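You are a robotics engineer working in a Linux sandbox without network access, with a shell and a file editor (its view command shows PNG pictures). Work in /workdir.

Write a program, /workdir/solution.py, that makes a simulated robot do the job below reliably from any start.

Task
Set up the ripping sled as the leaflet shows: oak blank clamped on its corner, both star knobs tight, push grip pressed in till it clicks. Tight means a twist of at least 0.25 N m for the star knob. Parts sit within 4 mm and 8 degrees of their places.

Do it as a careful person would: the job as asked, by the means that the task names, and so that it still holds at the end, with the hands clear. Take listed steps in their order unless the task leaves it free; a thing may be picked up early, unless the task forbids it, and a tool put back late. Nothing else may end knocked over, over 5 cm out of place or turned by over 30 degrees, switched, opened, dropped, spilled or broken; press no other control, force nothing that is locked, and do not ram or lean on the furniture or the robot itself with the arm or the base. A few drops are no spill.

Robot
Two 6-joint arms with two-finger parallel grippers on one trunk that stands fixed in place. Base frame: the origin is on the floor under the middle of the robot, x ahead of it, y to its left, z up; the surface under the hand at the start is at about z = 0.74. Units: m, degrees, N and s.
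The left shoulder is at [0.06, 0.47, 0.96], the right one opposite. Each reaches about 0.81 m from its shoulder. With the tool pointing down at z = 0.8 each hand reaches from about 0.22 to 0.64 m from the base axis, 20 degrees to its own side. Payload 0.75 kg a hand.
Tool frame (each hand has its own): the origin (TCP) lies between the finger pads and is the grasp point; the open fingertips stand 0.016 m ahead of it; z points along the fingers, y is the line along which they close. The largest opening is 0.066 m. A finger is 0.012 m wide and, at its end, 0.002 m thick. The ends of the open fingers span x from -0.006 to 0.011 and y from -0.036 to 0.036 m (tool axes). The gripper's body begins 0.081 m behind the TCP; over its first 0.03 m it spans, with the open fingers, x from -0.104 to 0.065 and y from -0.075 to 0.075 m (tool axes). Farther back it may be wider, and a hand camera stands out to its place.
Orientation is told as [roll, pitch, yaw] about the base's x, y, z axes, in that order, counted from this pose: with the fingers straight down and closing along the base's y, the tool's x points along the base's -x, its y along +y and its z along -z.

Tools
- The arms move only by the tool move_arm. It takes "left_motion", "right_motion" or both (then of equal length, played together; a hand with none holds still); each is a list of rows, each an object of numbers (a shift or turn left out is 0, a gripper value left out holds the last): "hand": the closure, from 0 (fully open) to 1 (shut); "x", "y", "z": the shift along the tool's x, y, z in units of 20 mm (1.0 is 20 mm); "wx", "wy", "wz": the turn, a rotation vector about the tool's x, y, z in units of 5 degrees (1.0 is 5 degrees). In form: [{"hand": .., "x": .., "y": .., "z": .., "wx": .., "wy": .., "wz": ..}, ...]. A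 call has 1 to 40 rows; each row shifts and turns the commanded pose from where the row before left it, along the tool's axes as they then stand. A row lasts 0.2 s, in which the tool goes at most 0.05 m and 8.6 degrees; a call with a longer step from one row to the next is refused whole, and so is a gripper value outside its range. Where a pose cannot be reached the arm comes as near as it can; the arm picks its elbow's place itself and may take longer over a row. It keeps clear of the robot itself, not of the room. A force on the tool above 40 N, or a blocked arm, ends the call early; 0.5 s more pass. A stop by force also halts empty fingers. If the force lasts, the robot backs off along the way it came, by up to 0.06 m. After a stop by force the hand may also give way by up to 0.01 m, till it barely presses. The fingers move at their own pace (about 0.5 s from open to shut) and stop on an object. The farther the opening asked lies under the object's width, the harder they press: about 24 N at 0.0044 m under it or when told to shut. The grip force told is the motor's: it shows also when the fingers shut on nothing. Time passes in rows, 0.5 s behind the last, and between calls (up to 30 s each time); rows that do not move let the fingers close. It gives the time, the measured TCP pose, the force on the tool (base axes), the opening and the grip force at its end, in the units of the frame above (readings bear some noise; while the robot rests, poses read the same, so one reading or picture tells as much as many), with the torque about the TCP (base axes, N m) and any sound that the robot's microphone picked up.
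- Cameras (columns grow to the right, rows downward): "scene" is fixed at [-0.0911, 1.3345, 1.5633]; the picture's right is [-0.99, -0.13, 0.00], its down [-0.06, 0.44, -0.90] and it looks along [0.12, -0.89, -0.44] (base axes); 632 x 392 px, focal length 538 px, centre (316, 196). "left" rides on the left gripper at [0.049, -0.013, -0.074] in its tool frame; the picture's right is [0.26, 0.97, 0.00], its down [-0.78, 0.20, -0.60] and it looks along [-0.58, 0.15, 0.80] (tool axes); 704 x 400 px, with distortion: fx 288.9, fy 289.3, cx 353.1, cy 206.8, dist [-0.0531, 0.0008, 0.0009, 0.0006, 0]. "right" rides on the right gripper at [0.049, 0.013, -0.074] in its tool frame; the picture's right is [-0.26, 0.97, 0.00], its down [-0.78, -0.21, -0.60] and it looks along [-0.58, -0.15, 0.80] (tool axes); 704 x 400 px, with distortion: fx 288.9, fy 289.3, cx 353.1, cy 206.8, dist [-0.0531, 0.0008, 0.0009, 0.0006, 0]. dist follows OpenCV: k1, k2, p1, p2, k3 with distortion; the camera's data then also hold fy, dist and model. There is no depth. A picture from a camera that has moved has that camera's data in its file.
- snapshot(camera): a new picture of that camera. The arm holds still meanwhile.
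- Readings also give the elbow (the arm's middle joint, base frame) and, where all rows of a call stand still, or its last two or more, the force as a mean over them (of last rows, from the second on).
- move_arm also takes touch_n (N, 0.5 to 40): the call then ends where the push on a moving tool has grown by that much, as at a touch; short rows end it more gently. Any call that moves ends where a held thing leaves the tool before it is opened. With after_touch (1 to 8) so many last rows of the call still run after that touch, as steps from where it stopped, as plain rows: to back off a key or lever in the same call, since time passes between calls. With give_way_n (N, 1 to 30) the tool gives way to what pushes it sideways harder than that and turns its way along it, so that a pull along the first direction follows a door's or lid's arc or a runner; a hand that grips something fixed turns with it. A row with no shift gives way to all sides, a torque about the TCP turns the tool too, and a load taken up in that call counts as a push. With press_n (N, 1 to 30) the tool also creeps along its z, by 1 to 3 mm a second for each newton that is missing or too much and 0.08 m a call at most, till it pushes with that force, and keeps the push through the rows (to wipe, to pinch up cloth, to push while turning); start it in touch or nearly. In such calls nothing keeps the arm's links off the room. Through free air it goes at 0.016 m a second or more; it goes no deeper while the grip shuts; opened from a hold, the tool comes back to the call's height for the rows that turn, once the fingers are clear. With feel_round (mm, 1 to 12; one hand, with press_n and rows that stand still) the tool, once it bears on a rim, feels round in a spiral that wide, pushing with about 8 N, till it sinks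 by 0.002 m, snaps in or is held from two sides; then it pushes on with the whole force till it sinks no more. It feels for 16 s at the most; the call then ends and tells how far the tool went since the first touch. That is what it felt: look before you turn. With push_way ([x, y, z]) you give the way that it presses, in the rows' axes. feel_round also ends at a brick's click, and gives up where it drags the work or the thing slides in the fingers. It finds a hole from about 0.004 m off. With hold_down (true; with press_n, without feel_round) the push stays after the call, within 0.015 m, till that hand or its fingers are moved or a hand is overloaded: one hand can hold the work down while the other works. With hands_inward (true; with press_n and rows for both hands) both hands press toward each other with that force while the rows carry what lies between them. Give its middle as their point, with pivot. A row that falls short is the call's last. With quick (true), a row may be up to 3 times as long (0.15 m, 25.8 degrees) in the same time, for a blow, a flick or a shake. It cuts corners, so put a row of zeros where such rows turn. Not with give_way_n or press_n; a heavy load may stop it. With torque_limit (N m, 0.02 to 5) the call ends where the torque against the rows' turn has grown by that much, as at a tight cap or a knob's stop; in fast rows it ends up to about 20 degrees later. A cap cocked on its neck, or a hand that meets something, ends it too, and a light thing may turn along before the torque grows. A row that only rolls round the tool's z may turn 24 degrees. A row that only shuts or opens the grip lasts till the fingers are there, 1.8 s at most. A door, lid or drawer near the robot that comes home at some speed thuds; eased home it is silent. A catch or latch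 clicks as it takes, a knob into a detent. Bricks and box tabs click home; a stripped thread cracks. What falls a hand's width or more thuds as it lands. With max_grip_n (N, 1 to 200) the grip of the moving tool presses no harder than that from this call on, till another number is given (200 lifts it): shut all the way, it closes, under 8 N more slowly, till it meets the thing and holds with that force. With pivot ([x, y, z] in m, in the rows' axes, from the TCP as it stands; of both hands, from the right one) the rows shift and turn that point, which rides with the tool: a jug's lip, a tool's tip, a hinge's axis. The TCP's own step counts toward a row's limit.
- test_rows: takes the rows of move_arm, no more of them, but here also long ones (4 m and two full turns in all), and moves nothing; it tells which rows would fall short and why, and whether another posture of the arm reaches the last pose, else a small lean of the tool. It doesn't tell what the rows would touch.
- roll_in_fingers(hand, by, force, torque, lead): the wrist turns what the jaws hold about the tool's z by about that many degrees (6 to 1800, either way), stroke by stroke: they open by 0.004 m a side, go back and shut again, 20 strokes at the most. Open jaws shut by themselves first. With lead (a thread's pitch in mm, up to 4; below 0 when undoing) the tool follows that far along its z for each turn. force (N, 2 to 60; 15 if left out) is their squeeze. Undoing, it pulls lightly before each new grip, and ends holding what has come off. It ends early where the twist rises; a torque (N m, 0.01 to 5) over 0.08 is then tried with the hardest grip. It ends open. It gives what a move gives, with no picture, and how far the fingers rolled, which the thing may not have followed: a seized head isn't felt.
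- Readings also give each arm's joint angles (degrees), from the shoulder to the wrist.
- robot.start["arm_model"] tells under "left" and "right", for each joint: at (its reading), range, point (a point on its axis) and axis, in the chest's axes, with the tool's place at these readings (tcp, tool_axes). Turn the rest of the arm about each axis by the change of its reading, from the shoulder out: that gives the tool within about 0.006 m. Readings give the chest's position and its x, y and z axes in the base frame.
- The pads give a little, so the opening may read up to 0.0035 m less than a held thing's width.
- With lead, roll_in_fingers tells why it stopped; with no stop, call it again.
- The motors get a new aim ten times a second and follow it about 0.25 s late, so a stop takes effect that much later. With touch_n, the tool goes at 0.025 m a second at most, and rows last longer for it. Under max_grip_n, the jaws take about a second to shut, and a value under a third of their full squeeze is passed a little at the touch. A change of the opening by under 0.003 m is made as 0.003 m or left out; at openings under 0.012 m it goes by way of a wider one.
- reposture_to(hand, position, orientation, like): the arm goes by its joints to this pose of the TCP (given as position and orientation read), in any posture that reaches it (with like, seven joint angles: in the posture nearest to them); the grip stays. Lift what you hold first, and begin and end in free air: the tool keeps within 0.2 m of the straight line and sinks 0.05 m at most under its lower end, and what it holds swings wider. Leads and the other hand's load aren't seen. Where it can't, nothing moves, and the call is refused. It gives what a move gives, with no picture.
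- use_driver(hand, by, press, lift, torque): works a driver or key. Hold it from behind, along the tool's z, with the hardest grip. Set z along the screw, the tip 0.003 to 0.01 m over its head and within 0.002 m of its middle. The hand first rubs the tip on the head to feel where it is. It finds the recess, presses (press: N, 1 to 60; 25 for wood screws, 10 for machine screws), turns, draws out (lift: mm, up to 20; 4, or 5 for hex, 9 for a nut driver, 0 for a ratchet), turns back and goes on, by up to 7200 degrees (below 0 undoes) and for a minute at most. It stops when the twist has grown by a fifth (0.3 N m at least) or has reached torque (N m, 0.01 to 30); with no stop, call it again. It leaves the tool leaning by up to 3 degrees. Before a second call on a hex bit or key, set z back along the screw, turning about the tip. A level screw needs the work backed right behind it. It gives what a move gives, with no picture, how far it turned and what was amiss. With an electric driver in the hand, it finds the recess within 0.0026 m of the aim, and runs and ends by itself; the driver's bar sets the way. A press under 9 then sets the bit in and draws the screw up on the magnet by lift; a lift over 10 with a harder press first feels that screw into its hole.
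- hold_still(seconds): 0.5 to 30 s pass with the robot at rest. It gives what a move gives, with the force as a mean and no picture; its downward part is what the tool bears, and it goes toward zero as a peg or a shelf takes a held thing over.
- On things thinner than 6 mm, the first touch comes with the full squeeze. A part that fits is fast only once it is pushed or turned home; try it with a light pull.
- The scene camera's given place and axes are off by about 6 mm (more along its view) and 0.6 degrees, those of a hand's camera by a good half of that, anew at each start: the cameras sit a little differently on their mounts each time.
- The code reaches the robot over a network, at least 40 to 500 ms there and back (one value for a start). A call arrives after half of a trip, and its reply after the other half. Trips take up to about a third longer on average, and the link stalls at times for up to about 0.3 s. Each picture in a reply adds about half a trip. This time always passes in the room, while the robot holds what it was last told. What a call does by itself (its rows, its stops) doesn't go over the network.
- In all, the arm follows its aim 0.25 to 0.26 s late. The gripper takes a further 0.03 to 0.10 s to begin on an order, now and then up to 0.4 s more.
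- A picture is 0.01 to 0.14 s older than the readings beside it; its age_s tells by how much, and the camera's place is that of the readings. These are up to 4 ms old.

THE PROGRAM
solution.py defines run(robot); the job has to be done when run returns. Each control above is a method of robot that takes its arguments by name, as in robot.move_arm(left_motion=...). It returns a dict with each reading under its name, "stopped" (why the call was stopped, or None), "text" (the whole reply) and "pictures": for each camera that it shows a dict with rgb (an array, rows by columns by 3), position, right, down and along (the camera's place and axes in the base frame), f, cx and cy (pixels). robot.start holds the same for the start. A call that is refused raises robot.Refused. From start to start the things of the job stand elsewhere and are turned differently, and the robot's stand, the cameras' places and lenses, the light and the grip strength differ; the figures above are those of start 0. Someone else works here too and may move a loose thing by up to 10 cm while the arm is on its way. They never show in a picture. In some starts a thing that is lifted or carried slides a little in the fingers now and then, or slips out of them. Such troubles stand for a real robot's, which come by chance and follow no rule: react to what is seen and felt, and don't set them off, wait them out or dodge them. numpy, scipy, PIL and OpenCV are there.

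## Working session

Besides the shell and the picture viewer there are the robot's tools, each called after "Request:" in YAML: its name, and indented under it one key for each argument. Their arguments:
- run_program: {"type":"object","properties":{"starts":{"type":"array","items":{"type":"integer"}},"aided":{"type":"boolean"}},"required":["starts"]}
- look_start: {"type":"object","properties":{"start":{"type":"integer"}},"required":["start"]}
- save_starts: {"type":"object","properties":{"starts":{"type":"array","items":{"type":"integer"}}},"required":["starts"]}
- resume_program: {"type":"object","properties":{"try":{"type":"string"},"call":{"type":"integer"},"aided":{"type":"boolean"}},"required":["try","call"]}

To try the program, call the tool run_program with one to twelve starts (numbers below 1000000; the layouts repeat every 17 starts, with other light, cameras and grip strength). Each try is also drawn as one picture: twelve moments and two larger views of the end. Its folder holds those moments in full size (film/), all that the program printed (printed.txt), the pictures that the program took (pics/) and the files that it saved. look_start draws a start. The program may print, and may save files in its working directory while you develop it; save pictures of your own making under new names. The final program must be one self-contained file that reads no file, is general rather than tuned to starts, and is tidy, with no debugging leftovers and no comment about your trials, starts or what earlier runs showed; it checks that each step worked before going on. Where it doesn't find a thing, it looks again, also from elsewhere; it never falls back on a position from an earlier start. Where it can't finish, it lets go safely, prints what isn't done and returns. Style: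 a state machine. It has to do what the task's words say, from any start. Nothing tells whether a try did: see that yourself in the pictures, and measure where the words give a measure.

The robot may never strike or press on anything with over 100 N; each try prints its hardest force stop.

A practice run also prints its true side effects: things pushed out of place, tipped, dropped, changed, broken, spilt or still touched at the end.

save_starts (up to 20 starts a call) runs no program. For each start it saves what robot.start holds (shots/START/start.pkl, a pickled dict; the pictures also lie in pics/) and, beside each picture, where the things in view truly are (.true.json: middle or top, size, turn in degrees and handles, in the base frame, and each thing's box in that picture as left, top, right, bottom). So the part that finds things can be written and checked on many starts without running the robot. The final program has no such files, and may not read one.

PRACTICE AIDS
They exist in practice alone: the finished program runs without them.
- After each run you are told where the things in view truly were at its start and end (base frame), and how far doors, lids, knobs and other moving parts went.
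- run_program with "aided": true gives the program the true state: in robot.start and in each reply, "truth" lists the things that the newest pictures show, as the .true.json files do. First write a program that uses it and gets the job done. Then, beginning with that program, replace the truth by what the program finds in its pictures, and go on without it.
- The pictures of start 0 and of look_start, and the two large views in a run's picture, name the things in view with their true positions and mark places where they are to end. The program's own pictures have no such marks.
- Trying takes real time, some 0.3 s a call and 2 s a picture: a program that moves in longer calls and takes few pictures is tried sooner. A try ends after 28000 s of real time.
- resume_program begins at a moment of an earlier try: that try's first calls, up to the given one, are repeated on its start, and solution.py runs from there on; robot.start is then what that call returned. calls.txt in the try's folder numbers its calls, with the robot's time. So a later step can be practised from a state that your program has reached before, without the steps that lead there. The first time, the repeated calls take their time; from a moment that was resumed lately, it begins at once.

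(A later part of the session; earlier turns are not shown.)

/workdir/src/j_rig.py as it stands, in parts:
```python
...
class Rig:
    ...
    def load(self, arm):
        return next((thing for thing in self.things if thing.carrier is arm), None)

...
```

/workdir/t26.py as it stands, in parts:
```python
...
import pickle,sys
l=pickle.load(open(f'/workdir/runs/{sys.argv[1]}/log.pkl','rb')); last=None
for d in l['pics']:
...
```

```bash
cd /workdir && cat > pl.py <<'EOF'
"""pl.py RUN a b cols scale: montage from the dev log"""
import sys,pickle,cv2,numpy as np
log=pickle.load(open(f'runs/{sys.argv[1]}/log.pkl','rb')); a,b,cols=map(int,sys.argv[2:5]); sc=float(sys.argv[5]); ims=[]
for p in log['pics']:
    if a<=p['n']<=b:
        im=cv2.resize(cv2.imdecode(p['jpg'],1),None,fx=sc,fy=sc,interpolation=cv2.INTER_AREA); im=np.uint8(255*(im/255.)**0.7)
        cv2.putText(im,f"{p['n']}{p['side'][0]} {p['tag']}",(5,18),0,.6,(0,0,255),2); ims.append(im)
while len(ims)%cols: ims.append(np.zeros_like(ims[0]))
cv2.imwrite('v/a.png',np.vstack([np.hstack(ims[i:i+cols]) for i in range(0,len(ims),cols)]))
EOF
./py pl.py 051_start192 596 630 3 0.75; cat off.py | head -60
```

```text
"""offline helpers: load_job(run, call) -> job, log ; sights_of(job, log, a, b)"""
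import sys,pickle,time,io,resource
sys.path.insert(0,'/workdir/src')
from l_job import *
import l_job
from mont import mont
ALL={k.name:k for k in KINDS+[SLED]}
rss=lambda:resource.getrusage(resource.RUSAGE_SELF).ru_maxrss//1024
tl=lambda T:round(math.degrees(math.acos(min(1,-T[2,2]))))
def load_log(run): return pickle.load(open(f'/workdir/runs/{run}/log.pkl','rb'))
def load_job(log,call):
    class L(pickle.Unpickler):
        def persistent_load(s,name): return ALL.get(name) or log.get(name)
        def find_class(s,module,name): return getattr(l_job,name) if hasattr(l_job,name) and name[0].isupper() else super().find_class(module,name)
    name,data=log['keeps'][call]; job=L(io.BytesIO(data)).load(); job.rig.remap(); return job
def sight_of(job,d):
    arm=job.rig.arms[d['side']=='right']; s=Sight.__new__(Sight); s.arm,s.q,s.width=arm,d['q'],d['w']
    s.view=View(dict(d['meta'],rgb=cv2.imdecode(d['jpg'],1)[...,::-1])); return s.mask()
def flush():
    print('\n'.join(LOG['text'])); LOG['text'].clear()
def cases(): return pickle.load(open('/workdir/v/cases.pkl','rb'))
def open_case(c):
    cl,b=pickle.load(open(f"/workdir/v/grid_{c['run']}.pkl",'rb'))
    job=load_job(dict(keeps=c['keeps'],clutter=cl,bare=b),c['call'])
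    return job,[sight_of(job,d) for d in c['pics']]Traceback (most recent call last):
  File "/workdir/pl.py", line 3, in <module>
    log=pickle.load(open(f'runs/{sys.argv[1]}/log.pkl','rb')); a,b,cols=map(int,sys.argv[2:5]); sc=float(sys.argv[5]); ims=[]
ModuleNotFoundError: No module named '<run_path>'
```

View /workdir/v/a.png

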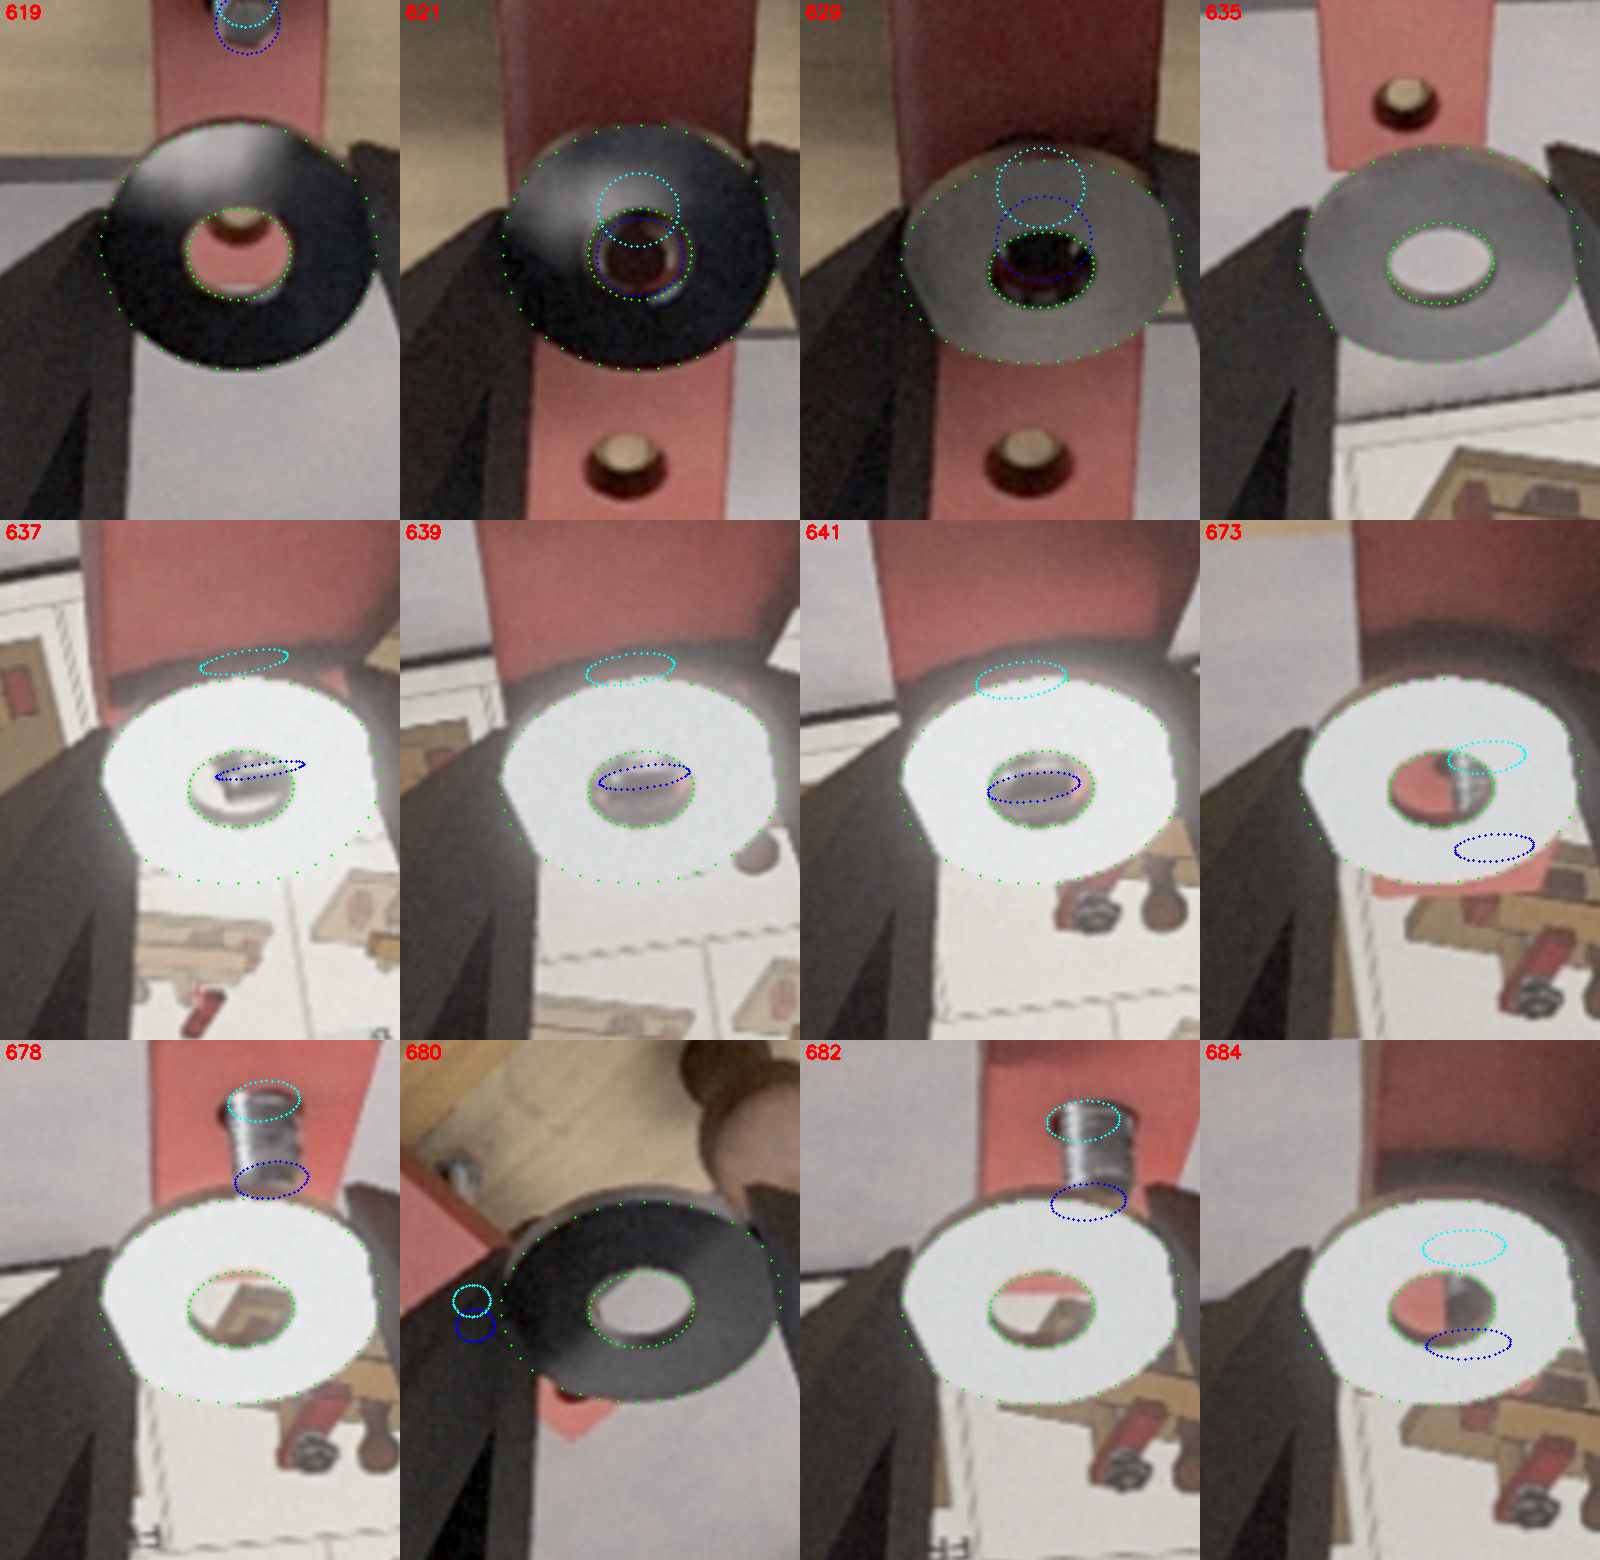

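```bash
cd /workdir; wc -l src/*.py; cat src/b_shape.py
```

```text
   106 src/a_geom.py
   139 src/b_shape.py
   176 src/c_view.py
    55 src/d_hand.py
   180 src/e_parts.py
   369 src/f_arm.py
   121 src/g_space.py
   317 src/h_find.py
   415 src/i_plan.py
   476 src/j_rig.py
   302 src/k_hands.py
   283 src/l_job.py
    44 src/z_dev.py
  2983 total
from a_geom import *


# ---------------------------------------------------------------- shapes

def prism_planes(outline, z0, z1):
    """Half-spaces n.p <= d of an upright prism over a convex, anticlockwise outline."""
    a = np.asarray(outline, float)
    along = unit(np.roll(a, -1, 0) - a)
    n = np.c_[along[:, 1], -along[:, 0]]
    sides = np.c_[n, np.zeros(len(a)), (n * a).sum(1)]
    return np.vstack([sides, [0, 0, 1, z1], [0, 0, -1, -z0]])


def moved_planes(planes, pose):
    normals = planes[:, :3] @ pose[:3, :3].T
    return np.c_[normals, planes[:, 3] + normals @ pose[:3, 3]]


def rectangle(size_x, size_y, x=0.0, y=0.0):
    return np.array([[-1, -1], [1, -1], [1, 1], [-1, 1]]) * [size_x / 2, size_y / 2] + [x, y]


def polygon(radius, x=0.0, y=0.0, sides=12, turn=0.0):
    a = np.arange(sides) * 2 * math.pi / sides + turn
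    return np.c_[x + radius * np.cos(a), y + radius * np.sin(a)]


def entry_exit(planes, starts, end):
    """The span of each segment from starts to end that lies within a convex solid."""
    room = planes[:, 3] - starts @ planes[:, :3].T
    rate = room - (planes[:, 3] - planes[:, :3] @ end)
    rate[np.abs(rate) < 1e-12] = 1e-12
    t = room / rate
    return (np.maximum(np.where(rate < 0, t, -1).max(1), 0), np.minimum(np.where(rate > 0, t, 2).min(1), 1))


class Shape:
    """A rigid thing as its creases, its turned surfaces and its convex solids with their cavities."""

    def __init__(self, spacing=1.5 * MM):
        self.spacing = spacing
        self.points = np.zeros((0, 3))
        self.tangents = np.zeros((0, 3))
        self.turned = np.zeros((0, 6))
        self.solids = []

    def add(self, points, tangents):
        self.points = np.vstack([self.points, points])
        self.tangents = np.vstack([self.tangents, np.broadcast_to(tangents, points.shape)])

    def line(self, a, b):
        a, b = np.array(a, float), np.array(b, float)
        count = max(1, round(norm(b - a) / self.spacing) - 1)
        self.add(a + np.outer(np.arange(1, count + 1) / (count + 1), b - a), unit(b - a))

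    def loop(self, outline, z):
        for a, b in zip(outline, np.roll(outline, -1, 0)):
            self.line([*a, z], [*b, z])

    def circle(self, radius, z, x=0.0, y=0.0):
        count = max(20, round(2 * math.pi * radius / self.spacing))
        ring = polygon(1, sides=count)
        self.add(np.c_[ring * radius + [x, y], np.full(count, z)], np.c_[-ring[:, 1], ring[:, 0], np.zeros(count)])

    def cage(self, outline, z0, z1):
        self.loop(outline, z0)
        self.loop(outline, z1)
        for corner in outline:
            self.line([*corner, z0], [*corner, z1])

    def solid(self, planes, cavities=()):
        self.solids.append((planes, list(cavities)))

    def lathe(self, profile, x=0.0, y=0.0):
        """A turned surface; the profile lists (radius, height) going upward."""
        profile = np.asarray(profile, float)
        for a, b in zip(profile, profile[1:]):
            count = max(1, round(norm(b - a) / self.spacing))
            at = a + np.outer((np.arange(count) + 0.5) / count, b - a)
            along = unit(b - a)
            self.turned = np.vstack([self.turned, np.c_[at, np.tile([along[1], -along[0], x, y], (count, 1))]])

    def rod(self, radius, z0, z1, x=0.0, y=0.0, cavities=()):
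        self.circle(radius, z0, x, y)
        self.circle(radius, z1, x, y)
        self.lathe([(radius, z0), (radius, z1)], x, y)
        self.solid(prism_planes(polygon(radius, x, y), z0, z1), cavities)

    def join(self, other, pose, every):
        """Takes in another shape with one in so many of its points; a turned one has to stand upright."""
        self.add(apply(pose, other.points[::every]), other.tangents[::every] @ pose[:3, :3].T)
        self.turned = np.vstack([self.turned, other.turned[::every] + [0, pose[2, 3], 0, 0, *pose[:2, 3]]])
        for planes, cavities in other.solids:
            self.solid(moved_planes(planes, pose), [moved_planes(cavity, pose) for cavity in cavities])

    def cloud(self, sides=8):
        """Points on all creases and turned surfaces."""
        r, z, _, _, x, y = self.turned[::2].T
        return np.vstack([self.points] + [np.c_[x + r * c, y + r * s, z] for c, s in polygon(1, sides=sides)])

    def depth(self, points):
        """How deep each of the points lies within the shape; below zero outside it."""
        def within(planes):
            return (planes[:, 3] - points @ planes[:, :3].T).min(1)

        return np.max([np.min([within(planes)] + [-within(cavity) for cavity in cavities], 0)
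                       for planes, cavities in self.solids], 0)

    def hides(self, points, eye):
        """Which of the points the shape hides from the eye."""
        hidden = np.zeros(len(points), bool)
        least = 0.7 * MM / np.linalg.norm(points - eye, axis=1)
        for planes, cavities in self.solids:
            t0, t1 = entry_exit(planes, points, eye)
            hit = np.flatnonzero((t1 - t0 > least) & ~hidden)
            for cavity in cavities:
                if len(hit):
                    c0, c1 = entry_exit(cavity, points[hit], eye)
                    open_span = np.maximum(np.minimum(c1, t1[hit]) - np.maximum(c0, t0[hit]), 0)
                    hit = hit[t1[hit] - t0[hit] - open_span > least[hit]]
            hidden[hit] = True
        return hidden

    def outlines(self, eye):
        """The points and tangents of all creases and contours that face the eye."""
        r, z, nr, nz, x, y = self.turned.T
        reach = np.hypot(eye[0] - x, eye[1] - y)
        cosine = (nr * r - nz * (eye[2] - z)) / (nr * reach + 1e-12)
        ok = np.abs(cosine) < 0.98
        r, z, nr, nz, x, y = np.tile(self.turned[ok], (2, 1)).T
        half = np.arccos(cosine[ok])
        angle = np.arctan2(eye[1] - y, eye[0] - x) + np.r_[half, -half]
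        c, s = np.cos(angle), np.sin(angle)
        contour = np.c_[x + r * c, y + r * s, z]
        points = np.vstack([self.points, contour])
        tangents = np.vstack([self.tangents, unit(np.cross(np.c_[nr * c, nr * s, nz], contour - eye))])
        seen = ~self.hides(points, eye)
        return points[seen], tangents[seen]
```

```bash
cd /workdir; cat src/c_view.py; cat src/h_find.py
```

```text
from b_shape import *


# ---------------------------------------------------------------- pictures

class View:
    """One picture of a hand camera, with its lens and the pixels that the fingers leave free."""

    BINS = 8

    def __init__(self, picture):
        self.focal = np.array([picture["f"], picture.get("fy", picture["f"])], float)
        self.centre = np.array([picture["cx"], picture["cy"]], float)
        self.dist = np.array(picture.get("dist", np.zeros(5)), float)
        self.rgb = np.asarray(picture["rgb"], np.uint8)
        self.free = np.ones(self.rgb.shape[:2], np.uint8)
        self.fields, self.colours = {}, None

    @functools.lru_cache(8)
    def image(self):
        return cv2.GaussianBlur(self.rgb.astype(np.float32), (0, 0), 0.6)

    def pixels(self, points):
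        z = np.maximum(points[..., 2], 1e-4)
        x, y = points[..., 0] / z, points[..., 1] / z
        r2 = np.minimum(x * x + y * y, 4.0)
        k1, k2, p1, p2, k3 = self.dist
        gain = 1 + r2 * (k1 + r2 * (k2 + r2 * k3))
        bent = [x * gain + 2 * p1 * x * y + p2 * (r2 + 2 * x * x), y * gain + p1 * (r2 + 2 * y * y) + 2 * p2 * x * y]
        return np.stack(bent, -1) * self.focal + self.centre

    def cell(self, pixels):
        """Rows and columns of the pixels, and whether they lie in the free part of the picture."""
        height, width = self.free.shape
        col, row = np.rint(np.clip(pixels[..., 0], 0, width - 1)), np.rint(np.clip(pixels[..., 1], 0, height - 1))
        col, row = col.astype(int), row.astype(int)
        return row, col, (col > 1) & (col < width - 2) & (row > 1) & (row < height - 2) & (self.free[row, col] > 0)

    def shows(self, pixels):
        return self.cell(pixels)[2]

    def edges(self):
        """How clear an edge each pixel lies on, and the direction of its normal."""
        smooth = cv2.GaussianBlur(self.image(), (0, 0), 0.8)
        level = 0.03 * smooth.mean(2) + 2
        gx, gy = cv2.Sobel(smooth, -1, 1, 0, scale=1 / 8), cv2.Sobel(smooth, -1, 0, 1, scale=1 / 8)
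        xx, xy, yy = (gx * gx).mean(2), (gx * gy).mean(2), (gy * gy).mean(2)
        power = (xx + yy) / level ** 2
        return power / (power + 1) * cv2.erode(self.free, np.ones((3, 3), np.uint8)), 0.5 * np.arctan2(2 * xy, xx - yy)

    def field(self, blur):
        """For each direction of the normal, how near every other pixel lies to a clear edge."""
        if blur not in self.fields:
            clear, angle = self.edges()
            disc = cv2.getStructuringElement(cv2.MORPH_ELLIPSE, (2 * (blur // 2) + 1,) * 2)
            layers = (np.float32(clear * np.cos(angle - k * math.pi / self.BINS) ** 12) for k in range(self.BINS))
            self.fields[blur] = np.uint8([255 * cv2.GaussianBlur(cv2.dilate(layer, disc), (0, 0), blur / 3)[::2, ::2]
                                          for layer in layers])
        return self.fields[blur]

    def colour(self):
        """Log red and log blue against green, less the grey table's, and log brightness less that around."""
        if self.colours is None:
            logs = np.log(cv2.GaussianBlur(self.image(), (0, 0), 1.0) + 8)
            tint, level = logs[..., ::2] - logs[..., 1:2], logs.mean(2)
            grey = tint[(self.free > 0) & (level > 4.2) & (np.abs(tint[..., 0]) < 0.16)
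                        & (tint[..., 1] - tint[..., 0] > -0.2)]
            white = np.median(grey, axis=0) if len(grey) > 2000 else 0.02
            around = cv2.medianBlur(np.uint8(np.where(self.free > 0, level, 4.8) * 40), 91) / 40
            self.colours = np.dstack([tint - white, level - around]).astype(np.float16)
        return self.colours.astype(np.float32)


def scan(view, shape, pose, motions, blur, most=160):
    """Scores the shape at pose @ motion for many small motions at once."""
    points, tangents = shape.outlines(inv(pose)[:3, 3])
    every = max(1, len(points) // most)
    points, tangents = points[::every], tangents[::every]
    poses = pose @ np.asarray(motions)
    turn = poses[:, :3, :3].transpose(0, 2, 1)
    seen = points @ turn + poses[:, None, :3, 3]
    at = view.pixels(seen)
    along = view.pixels(seen + 1e-4 * tangents @ turn) - at
    bins = np.rint(np.arctan2(along[..., 0], -along[..., 1]) * view.BINS / math.pi).astype(int) % view.BINS
    row, col, shown = view.cell(at)
    shown &= seen[..., 2] > 0.02
    return (view.field(blur)[bins, row // 2, col // 2] * shown).sum(1) / (255 * (shown.sum(1) + 0.1 * len(points) + 1e-9))


def peaks(scores, motions, count, apart):
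    """The best motions that differ from each other by more than so many metres."""
    marks = np.asarray(motions)[:, :3] @ np.array([[0.03, 0, 0, 1], [0, 0.03, 0, 1]]).T
    scores, best = np.array(scores), []
    while len(best) < count and scores.max() > 0:
        k = int(scores.argmax())
        best.append(motions[k])
        scores[np.abs(marks - marks[k]).max((1, 2)) < apart] = 0
    return best


def probe(view, shape, pose, reach, others):
    """Looks across the shape's outlines for edges: their offsets, their clearness, and how a motion shifts them."""
    points, tangents = shape.outlines(inv(pose)[:3, 3])
    seen = apply(pose, points)
    at = view.pixels(seen)
    ok = view.shows(at) & (seen[:, 2] > 0.02)
    for other, other_pose in others:
        back = inv(other_pose)
        ok[ok] = ~other.hides(apply(back, seen[ok]), back[:3, 3])
    if not ok.any():
        return np.zeros((0, 6)), np.zeros((0, 1)), np.zeros((0, 1))
    points, tangents, seen, at = points[ok], tangents[ok], seen[ok], at[ok]
    along = unit(view.pixels(seen + 1e-4 * tangents @ pose[:3, :3].T) - at)
    across = np.c_[along[:, 1], -along[:, 0]]
    rate = np.stack([((view.pixels(seen + 1e-5 * pose[:3, k]) - at) * across).sum(1) / 1e-5 for k in range(3)], 1)
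    step = 0.5 if reach < 5 else 1.0
    offsets = np.arange(-reach - 1.0, reach + 1.01, step)
    line = at[:, None] + offsets[None, :, None] * across[:, None]
    profile = sum(cv2.remap(view.image(), (line + side * along[:, None]).astype(np.float32), None, cv2.INTER_CUBIC,
                            borderMode=cv2.BORDER_REPLICATE) for side in (-1, 0, 1)) / 3
    slope = np.linalg.norm(profile[:, 2:] - profile[:, :-2], axis=2) / (2 * step * math.sqrt(3))
    slope *= view.shows(line[:, 1:-1])
    before, here, after = slope[:, :-2], slope[:, 1:-1], slope[:, 2:]
    peak = (here > before) & (here >= after) & (before > 0) & (after > 0)
    found = offsets[2:-2] + peak * step * 0.5 * (before - after) / np.minimum(before - 2 * here + after, -1e-6)
    power = (peak * here / (0.03 * profile[:, 2:-2].mean(2) + 2)) ** 2
    return np.c_[rate, np.cross(points, rate)], found, power / (1 + power)


class Match:
    """A shape laid over the edges of one picture or more: its pose, what they tell of it, and how well it fits."""

    def __init__(self, pose, info, score, count, weakest=0.0):
        self.pose, self.info, self.score, self.count = pose, info, score, count
        self.weakest, self.bonus = weakest, 0.0

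    @property
    def merit(self):
        return self.score * self.count / (self.count + 15)

    @property
    def sureness(self):
        """The merit, with as much weight on the direction in which the edges fit worst as on all the others."""
        return (self.score + self.weakest) / 2 * self.count / (self.count + 15) + self.bonus

    @property
    def evidence(self):
        """How many more of its points lie on edges than would by chance."""
        return self.count * (self.score - 0.35)


def fit(sights, shape, prior, cov, widths=(4, 2, 1.2, 0.8), start=None):
    """Fits the shape's pose to sights, each a view, its camera's pose and the (shape, pose) pairs in the way."""
    pose = prior if start is None else start
    stiffness = np.linalg.inv(cov)
    for width in widths:
        probes = []
        for view, camera, others in sights:
            back = inv(camera)
            probes.append(probe(view, shape, back @ pose, max(3, round(2.5 * width)),
                                [(other, back @ where) for other, where in others]))
        probes = [p for p in probes if len(p[0])]
        if not probes:
            return Match(prior, np.zeros((6, 6)), 0.0, 0)
        rate, found, clear = (np.vstack(part) for part in zip(*probes))
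        step, pull = np.zeros(6), stiffness @ gap(pose, prior)
        for _ in range(5):
            weights = clear * np.exp(-0.5 * ((found - (rate @ step)[:, None]) / width) ** 2)
            total = weights.sum(1)
            trust = total / (total + 0.3) / (3 * width ** 2)
            info = rate.T @ (rate * trust[:, None])
            step = np.linalg.solve(info + stiffness, rate.T @ (trust * (weights * found).sum(1) / (total + 1e-9)) + pull)
        pose = pose @ nudge(step)
    fits, across = weights.max(1), unit(rate[:, :3])
    shares = np.linalg.solve(across.T @ across + 3 * np.eye(3), across.T @ (across * fits[:, None]) + 3 * fits.mean() * np.eye(3))
    return Match(pose, info, float(fits.mean()), len(rate), float(np.linalg.eigvals(shares).real.min()))
from g_space import *


# ---------------------------------------------------------------- finding things

NO_MATCH = Match(np.eye(4), np.zeros((6, 6)), 0.0, 0)


def best(matches):
    return max(matches, key=lambda match: match.merit, default=NO_MATCH)


def surest(matches):
    return sorted(matches, key=lambda match: -match.sureness)


class Thing:
    """A thing on the table, in a hand, or in its seat on the sled."""

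    def __init__(self, kind, pose, carrier=None):
        self.kind = kind
        self.place(pose, carrier)

    def place(self, pose, carrier=None, snug=False):
        """It is at this pose, and from now on rides with the carrier, if any; a snug one can't move on it."""
        self.carrier, self.local, self.snug = carrier, inv(carrier.pose()) @ pose if carrier else pose, snug

    @property
    def pose(self):
        return self.carrier.pose() @ self.local if self.carrier else self.local

    @property
    def middle(self):
        return apply(self.pose, self.kind.middle)


def bodies(things, but=None):
    return [(thing.kind.shape, thing.pose) for thing in things if thing is not but]


def likeness(view, tint):
    """How much each pixel has this tint; no tint at all stands for black. Glare makes a strong tint paler."""
    colour, way, full = view.colour(), np.float32(unit(tint)), norm(tint)
    strength = np.clip(colour[..., :2] @ way, 0.75 * full if full > 0.5 else full, full)
    off = np.linalg.norm(colour[..., :2] - strength[..., None] * way, axis=2) / (0.045 + 0.14 * strength)
    return np.exp(-0.5 * off ** 2) * (1 if any(tint) else np.clip(-colour[..., 2] / 0.25 - 0.4, 0, 1))


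def from_above(sight, image, height):
    """The image laid on a level plane, cell by cell; zero where it doesn't reach."""
    x, y = Space.X[::4, ::4], Space.Y[::4, ::4]
    seen = apply(inv(sight.camera), np.stack([x, y, np.full(x.shape, height)], -1))
    covered = (seen[..., 2] > 0.55 * np.hypot(seen[..., 0], seen[..., 1])) & (np.linalg.norm(seen, axis=2) < 0.62)
    at = np.dstack([sight.view.pixels(seen), covered]).astype(np.float32)
    at = cv2.warpAffine(at, np.array([[4.0, 0, 0], [0, 4, 0]]), Space.X.shape[::-1])
    return cv2.remap(image, np.where(at[..., 2:] > 0.999, at[..., :2], np.float32(-9)), None, cv2.INTER_NEAREST)


def colour_seeds(kind, way, sights, floor, taken, count):
    """The places on the table where the pictures show the most of this kind's colour within its footprint."""
    middle, level = apply(way, kind.middle), floor + np.median(apply(way, kind.cloud)[:, 2])
    total = sum(from_above(sight, np.float32(np.dstack([likeness(sight.view, kind.tint) * sight.view.free,
                                                        sight.view.free])), level) for sight in sights)
    plan = total[..., 0] / (total[..., 1] + 0.4 + len(sights) / 12) * ~taken
    footprint = (apply(way, kind.cloud) - middle)[:, :2]
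    half = int(kind.radius / Space.CELL) + 6
    yaws, responses = np.arange(0, 180, 6 if kind.radius > 0.045 else 30) * DEG, []
    for yaw in yaws:
        inside = np.zeros((2 * half + 1,) * 2, np.float32)
        corners = np.rint((footprint @ rot_z(yaw)[:2, :2].T)[:, ::-1] / Space.CELL + half).astype(np.int32)
        cv2.fillConvexPoly(inside, cv2.convexHull(corners), 1)
        around = cv2.dilate(inside, np.ones((9, 9))) - inside
        responses.append(cv2.filter2D(plan, -1, inside / inside.sum() - 0.7 * around / around.sum()))
    best, seeds = np.max(responses, 0), []
    while len(seeds) < count and best.max() > 0.12:
        cell = np.unravel_index(best.argmax(), best.shape)
        spot = (Space.X[cell], Space.Y[cell], floor)
        seeds.append(frame(rot_z(yaws[np.argmax([response[cell] for response in responses])]), spot))
        best[np.hypot(Space.X - spot[0], Space.Y - spot[1]) < max(0.025, kind.radius / 2)] = 0
    return seeds


def nearest(sights, kind, spot, count):
    """The sights that show the most of a thing at this spot from nearest by."""
    ring = spot + np.c_[polygon(0.7 * kind.radius), np.full(12, 0.01)]
    worth = []
    for sight in sights:
        seen = apply(inv(sight.camera), ring)
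        worth.append((sight.view.shows(sight.view.pixels(seen)) & (seen[:, 2] > 0.03)).mean() / norm(seen.mean(0)))
    return [sights[k] for k in np.argsort(worth)[::-1][:count] if worth[k] > 1.1]


def resting(kind, pose, across, turn, rise, lean):
    """How far a resting thing may be from a pose, in its own axes; millimetres and degrees."""
    change = adjoint(inv(pose) @ shift(*apply(pose, kind.middle)))
    return change @ spread(across, across, rise, lean, lean, turn) @ change.T


def squared(kind, pose, table):
    """The nearest pose in which a thing rests squarely on the table, the rail or the sled; None if it is far from any."""
    way = kind.rests[kind.lying(pose)]
    ups = (way @ kind.alike)[:, 2, :3] @ pose[:3, :3].T
    up, middle = ups[ups[:, 2].argmax()], apply(pose, kind.middle)
    heights = table + apply(way, kind.middle)[2] + mm(0, 12, 21)
    height = heights[np.abs(heights - middle[2]).argmin()]
    if up[2] < math.cos(9 * DEG) or abs(height - middle[2]) > 4.5 * MM:
        return None
    return frame(rot(np.cross(up, UP)) @ pose[:3, :3], [*middle[:2], height]) @ shift(*-kind.middle)


def lay_over(kind, pose, cov, sights, others, widths=(4, 2.5, 1.5, 1, 0.8)):
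    return fit([(sight.view, sight.camera, others) for sight in sights], kind.shape, pose, cov, widths)


def search(kind, way, seed, reach, sights, others, keep=2):
    """Looks for a thing that lies this way within reach of the seed, and gives its best matches."""
    sights = nearest(sights, kind, seed[:3, 3], 3)
    if not sights:
        return []
    if kind.radius > 0.045:
        yaws = [a + half for a in range(-8, 9, 4) for half in (0, 180)[:3 - kind.turns]]
    else:
        upright = abs(way[2, 2]) > 0.99
        yaws = [0] if upright and kind.round else np.arange(0, 360 / (kind.turns if upright else 1), 12)
    steps = np.arange(-reach, reach + MM, 3 * MM)
    shifts = np.array([shift(x, y) for x in steps for y in steps])
    poses, scores = [], []
    for yaw in yaws:
        pose = seed @ frame(rot_z(yaw * DEG)) @ shift(*-apply(way, kind.middle)[:2]) @ way
        poses.append(shifts @ pose)
        scores.append(sum(scan(sight.view, kind.shape, inv(sight.camera) @ pose, inv(pose) @ poses[-1],
                               5 if norm(sight.camera[:3, 3] - seed[:3, 3]) > 0.22 else 9, 80) for sight in sights))
    return [lay_over(kind, pose, resting(kind, pose, 4, 6, *((3, 7) if kind.leans else (1, 0.3))), sights, others)
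            for pose in peaks(np.concatenate(scores), np.concatenate(poses), keep, 9 * MM)]


def roam(sight, shape, pose, cov, others, reach=42):
    """Looks for the sled within so many millimetres, and some degrees, of a pose."""
    steps, heights = np.linspace(-reach, reach, 15), (-20, 0, 20) if cov[2, 2] > (3 * MM) ** 2 else (0,)
    motions = np.array([frame(rot_z(a * DEG), mm(x, y, z))
                        for a in range(-12, 13, 3) for x in steps for y in steps for z in heights])
    scores = scan(sight.view, shape, inv(sight.camera) @ pose, motions, 13)
    return best(fit([(sight.view, sight.camera, others)], shape, pose, cov, (8, 5, 3, 2, 1.2, 0.8, 0.8), pose @ motion)
                for motion in peaks(scores, motions, 4, reach / 5 * MM))


def find_sled(sight, shape, table, cov):
    """The best match for the sled anywhere in a picture."""
    seeds = colour_seeds(SLED, SLED.rests[0], [sight], table, np.zeros(Space.X.shape, bool), 2)
    return best(roam(sight, shape, seed @ frame(rot_z(turn)) @ SLED.rests[0], cov, []) for seed in seeds for turn in circle(2))


def tinted(kind, pose, sights):
    """How much of this kind's colour the pictures show at a pose."""
    inner = apply(pose, 0.6 * kind.cloud[::5] + 0.4 * kind.middle)
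    values = []
    for sight in nearest(sights, kind, apply(pose, kind.middle), 4):
        row, col, shown = sight.view.cell(sight.view.pixels(apply(inv(sight.camera), inner)))
        values += list(likeness(sight.view, kind.tint)[row[shown], col[shown]])
    return np.mean(values) if values else 0.0


def footprints(things, table, margin=0.0):
    heights = np.zeros(Space.X.shape, np.float32)
    for shape, pose in bodies(things):
        Space.stamp(heights, shape, shift(z=-table) @ pose)
    return cv2.distanceTransform(np.uint8(heights < MM), cv2.DIST_L2, 3) * Space.CELL <= margin


def is_same(kind, pose, thing):
    """Whether what seems to be a thing of this kind at this pose is just this known one; heights are the least sure."""
    return thing.kind is kind and norm((apply(pose, kind.middle) - thing.middle) / [1, 1, 2 if kind is WASHER else 1]) < 0.014


def apart(kind, pose, thing):
    """Whether a thing of this kind at this pose is clear of another one's inside."""
    inner = apply(inv(thing.pose) @ pose, 0.5 * (kind.cloud[::4] + kind.middle))
    within = np.any([(inner @ planes[:, :3].T < planes[:, 3]).all(1) for planes, _ in thing.kind.shape.solids], 0)
    return within.mean() < 0.15 and not is_same(kind, pose, thing)


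def is_new(kind, match, sights, known):
    """Whether there is room for a thing of this kind at a match, and its colour; a close match needs less of that."""
    least = np.interp(match.sureness, (0.5, 0.7), (0.4, 0.15))
    return (all(apart(kind, match.pose, thing) for thing in known)
            and (not any(kind.tint) or tinted(kind, match.pose, sights) > least))


def seeds_for(kind, sights, table, known, count):
    """Where to look for so many things of a kind as they are laid out: each a way to lie, a spot and the reach round it."""
    if kind is WASHER:
        return [(way, thing.pose @ shift(x, 0, 12 * MM - 1.4 * way[2, 3]), 24 * MM)
                for way in kind.rests for thing in known if thing.kind is RAIL for x in mm(-24, 24)]
    way, taken, spares = kind.rests[0], footprints(known, table), 4 if kind.radius > 0.07 else 11
    return [(way, seed, 12 * MM) for seed in colour_seeds(kind, way, sights, table, taken, count + spares)]


def find(kind, seeds, sights, known, count):
    """Up to so many things of this kind near the seeds that are not among the known ones."""
    others, found = bodies(known), []
    matches = [match for way, seed, reach in seeds for match in search(kind, way, seed, reach, sights, others)]
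    for match in surest(matches):
        if len(found) >= count and is_new(kind, match, sights, known + found): say("   next", kind.name, match.merit, match.sureness, apply(match.pose, kind.middle) / MM); break  #dev
        if len(found) < count and match.sureness > 0.43 and is_new(kind, match, sights, known + found):
            found.append(Thing(kind, match.pose))
            say("found", kind.name, match.merit, match.sureness, found[-1].middle / MM, "lying", kind.lying(match.pose))  #dev
    return found


def lies(kind):
    """The turns in which a thing can lie on level ground, at small steps."""
    step, turns = min(12 * DEG, 7 * MM / kind.radius), []
    for way in kind.rests[:1 if kind is WASHER else None]:
        alike = kind.turns if abs(way[2, 2]) > 0.99 else 1
        turns += [rot_z(yaw) @ way[:3, :3] for yaw in np.arange(0, (360 / alike - 4) * DEG, step)]
    return turns


def tumbles(kind):
    """Turns of all sorts; a washer that is seen on edge can't be told from any other edge."""
    turns = Rotation.random(500 if kind.round else 3000, random_state=0).as_matrix()
    return turns[np.abs(turns[:, 2, 2]) > 0.5] if kind is WASHER else turns


def fallen(kind, turns, spot, reach, sights, ground, propped):
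    """The scores and the poses of the best guesses for a thing that lies on the ground within reach of a spot.

    A propped thing has to lie where the ground is uneven.
    """
    steps, marks, poses = np.arange(-reach, reach + MM, 4 * MM), [0.0], [np.eye(4)]
    spots = np.array([(spot[0] + x, spot[1] + y, ground.table) for x in steps for y in steps])
    sights = nearest(sights, kind, np.r_[spot[:2], ground.table], 3)
    tints = [cv2.blur(likeness(sight.view, kind.tint), (5, 5)) for sight in sights if any(kind.tint)]
    backs = [inv(sight.camera) for sight in sights]
    for turn in turns if sights else ():
        cloud = (kind.cloud[::len(kind.cloud) // 50] - kind.middle) @ turn.T
        under = ground.heights[Space.cells(spots[:, None] + cloud)]
        middles = spots + np.outer((under - cloud[:, 2]).max(1), UP)
        if propped:
            middles = middles[np.ptp(ground.heights[Space.cells(spots[:, None] + 1.25 * cloud)], axis=1) > 2 * MM]
        if tints:
            cells = [sight.view.cell(sight.view.pixels(apply(back, middles))) for sight, back in zip(sights, backs)]
            shares = [(tint[row, col] - 0.22) * shown for tint, (row, col, shown) in zip(tints, cells)]
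            middles = middles[sum(shares) > 0]
        if len(middles):
            pose = frame(turn, middles.mean(0)) @ shift(*-kind.middle)
            motions = np.tile(np.eye(4), (len(middles), 1, 1))
            motions[:, :3, 3] = (middles - middles.mean(0)) @ turn
            scores = np.mean([scan(sight.view, kind.shape, back @ pose, motions, 5 if norm(apply(back, spot)) > 0.22 else 9, 60)
                              for sight, back in zip(sights, backs)], 0)
            chosen = np.argsort(-scores)[:1 + 60 // len(turns)]
            marks, poses = marks + list(scores[chosen]), poses + list(pose @ motions[chosen])
    return np.array(marks), np.array(poses)


def misfit(kind, pose, ground, known):
    """How far a thing at this pose would sink into the table or a known thing, or float over them."""
    points = apply(pose, kind.cloud[::3])
    sunk = [np.sort(thing.kind.shape.depth(apply(inv(thing.pose), points)))[-4] for thing in known]
    heights = points[:, 2] - ground.table
    return max(sunk + [-heights.min(), (heights - ground.heights[Space.cells(points)]).min()])


def likeliest(kind, poses, lean, sights, ground, known):
    """The matches, surest first, that these guesses lead to; the thing may lean by so many degrees."""
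    others, matches = bodies(known), []
    for pose in poses:
        near = nearest(sights, kind, apply(pose, kind.middle), 4)
        match = lay_over(kind, pose, resting(kind, pose, 4, 8, 3, lean), near, others, (6, 4, 2.5, 1.5, 1, 0.8))
        match.bonus = 0.1 * (tinted(kind, match.pose, near) - 0.5) - 30 * max(misfit(kind, match.pose, ground, known) - 3 * MM, 0)
        on_edge = kind is WASHER and abs(match.pose[2, 2]) < math.cos(62 * DEG)
        if not on_edge and is_new(kind, match, sights, known):
            matches.append(match)
    return surest(matches)


def pick_out(kind, spot, reach, sights, ground, known):
    """The best match for a thing that lies within reach of a spot in any way at all."""
    matches, middle = [NO_MATCH], shift(*kind.middle)
    for turns, propped, count in ((lies(kind), False, 12), (tumbles(kind), True, 40)):
        if matches[0].sureness < 0.6:
            guesses = peaks(*fallen(kind, turns, spot, reach, sights, ground, propped), count, 8 * MM)
            matches = surest(matches + likeliest(kind, guesses, 10 if propped else 5, sights, ground, known))
    for steps in np.random.default_rng(0).normal(0, np.r_[mm(2.5, 2.5, 2.5), [6 * DEG] * 3], (3, 8, 6)):
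        if 0.25 < matches[0].sureness < 0.6:
            guesses = [matches[0].pose @ middle @ nudge(step) @ inv(middle) for step in steps]
            matches = surest(matches + likeliest(kind, guesses, 10, sights, ground, known))
    return matches[0]


def silhouettes(sight, things):
    """The pixels that these things cover, with a margin."""
    covered = np.zeros(sight.view.free.shape, np.uint8)
    for thing in things:
        seen = apply(inv(sight.camera) @ thing.pose, thing.kind.cloud[::3])
        seen = seen[seen[:, 2] > 0.5 * np.hypot(seen[:, 0], seen[:, 1])]
        if len(seen):
            cv2.fillConvexPoly(covered, cv2.convexHull(np.rint(sight.view.pixels(seen)).astype(np.int32)), 1)
    return cv2.dilate(covered, np.ones((11, 11))) > 0


def carve(sights, table, things):
    """How high things that aren't known reach over each cell, and which cells were seen to be bare table."""
    votes = []
    for sight in sights:
        view = sight.view
        edged = cv2.GaussianBlur(cv2.dilate(view.edges()[0], cv2.getStructuringElement(cv2.MORPH_CROSS, (3, 3))), (0, 0), 1)
        marked = (np.linalg.norm(view.colour()[..., :2], axis=2) > 0.1) | (edged > 0.63)
        telling = (cv2.erode(view.free, np.ones((5, 5))) > 0) & ~silhouettes(sight, things)
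        votes.append(np.uint8(np.dstack([marked & telling, ~marked & telling])))
    heights, standing, bare = np.zeros(Space.X.shape, np.float32), True, None
    for height in np.r_[2:40:6, 40:260:15] * MM:
        marks, clears = np.moveaxis(sum(from_above(sight, vote, table + height) for sight, vote in zip(sights, votes)), 2, 0)
        standing = standing & (marks >= 2) & (marks >= 3.0 * clears)
        heights[standing] = height * 1.25 + MM
        bare = (clears >= 2) & (clears >= 3.0 * marks) if bare is None else bare
    return cv2.dilate(cv2.erode(heights, np.ones((2, 2))), np.ones((3, 3))), bare
```

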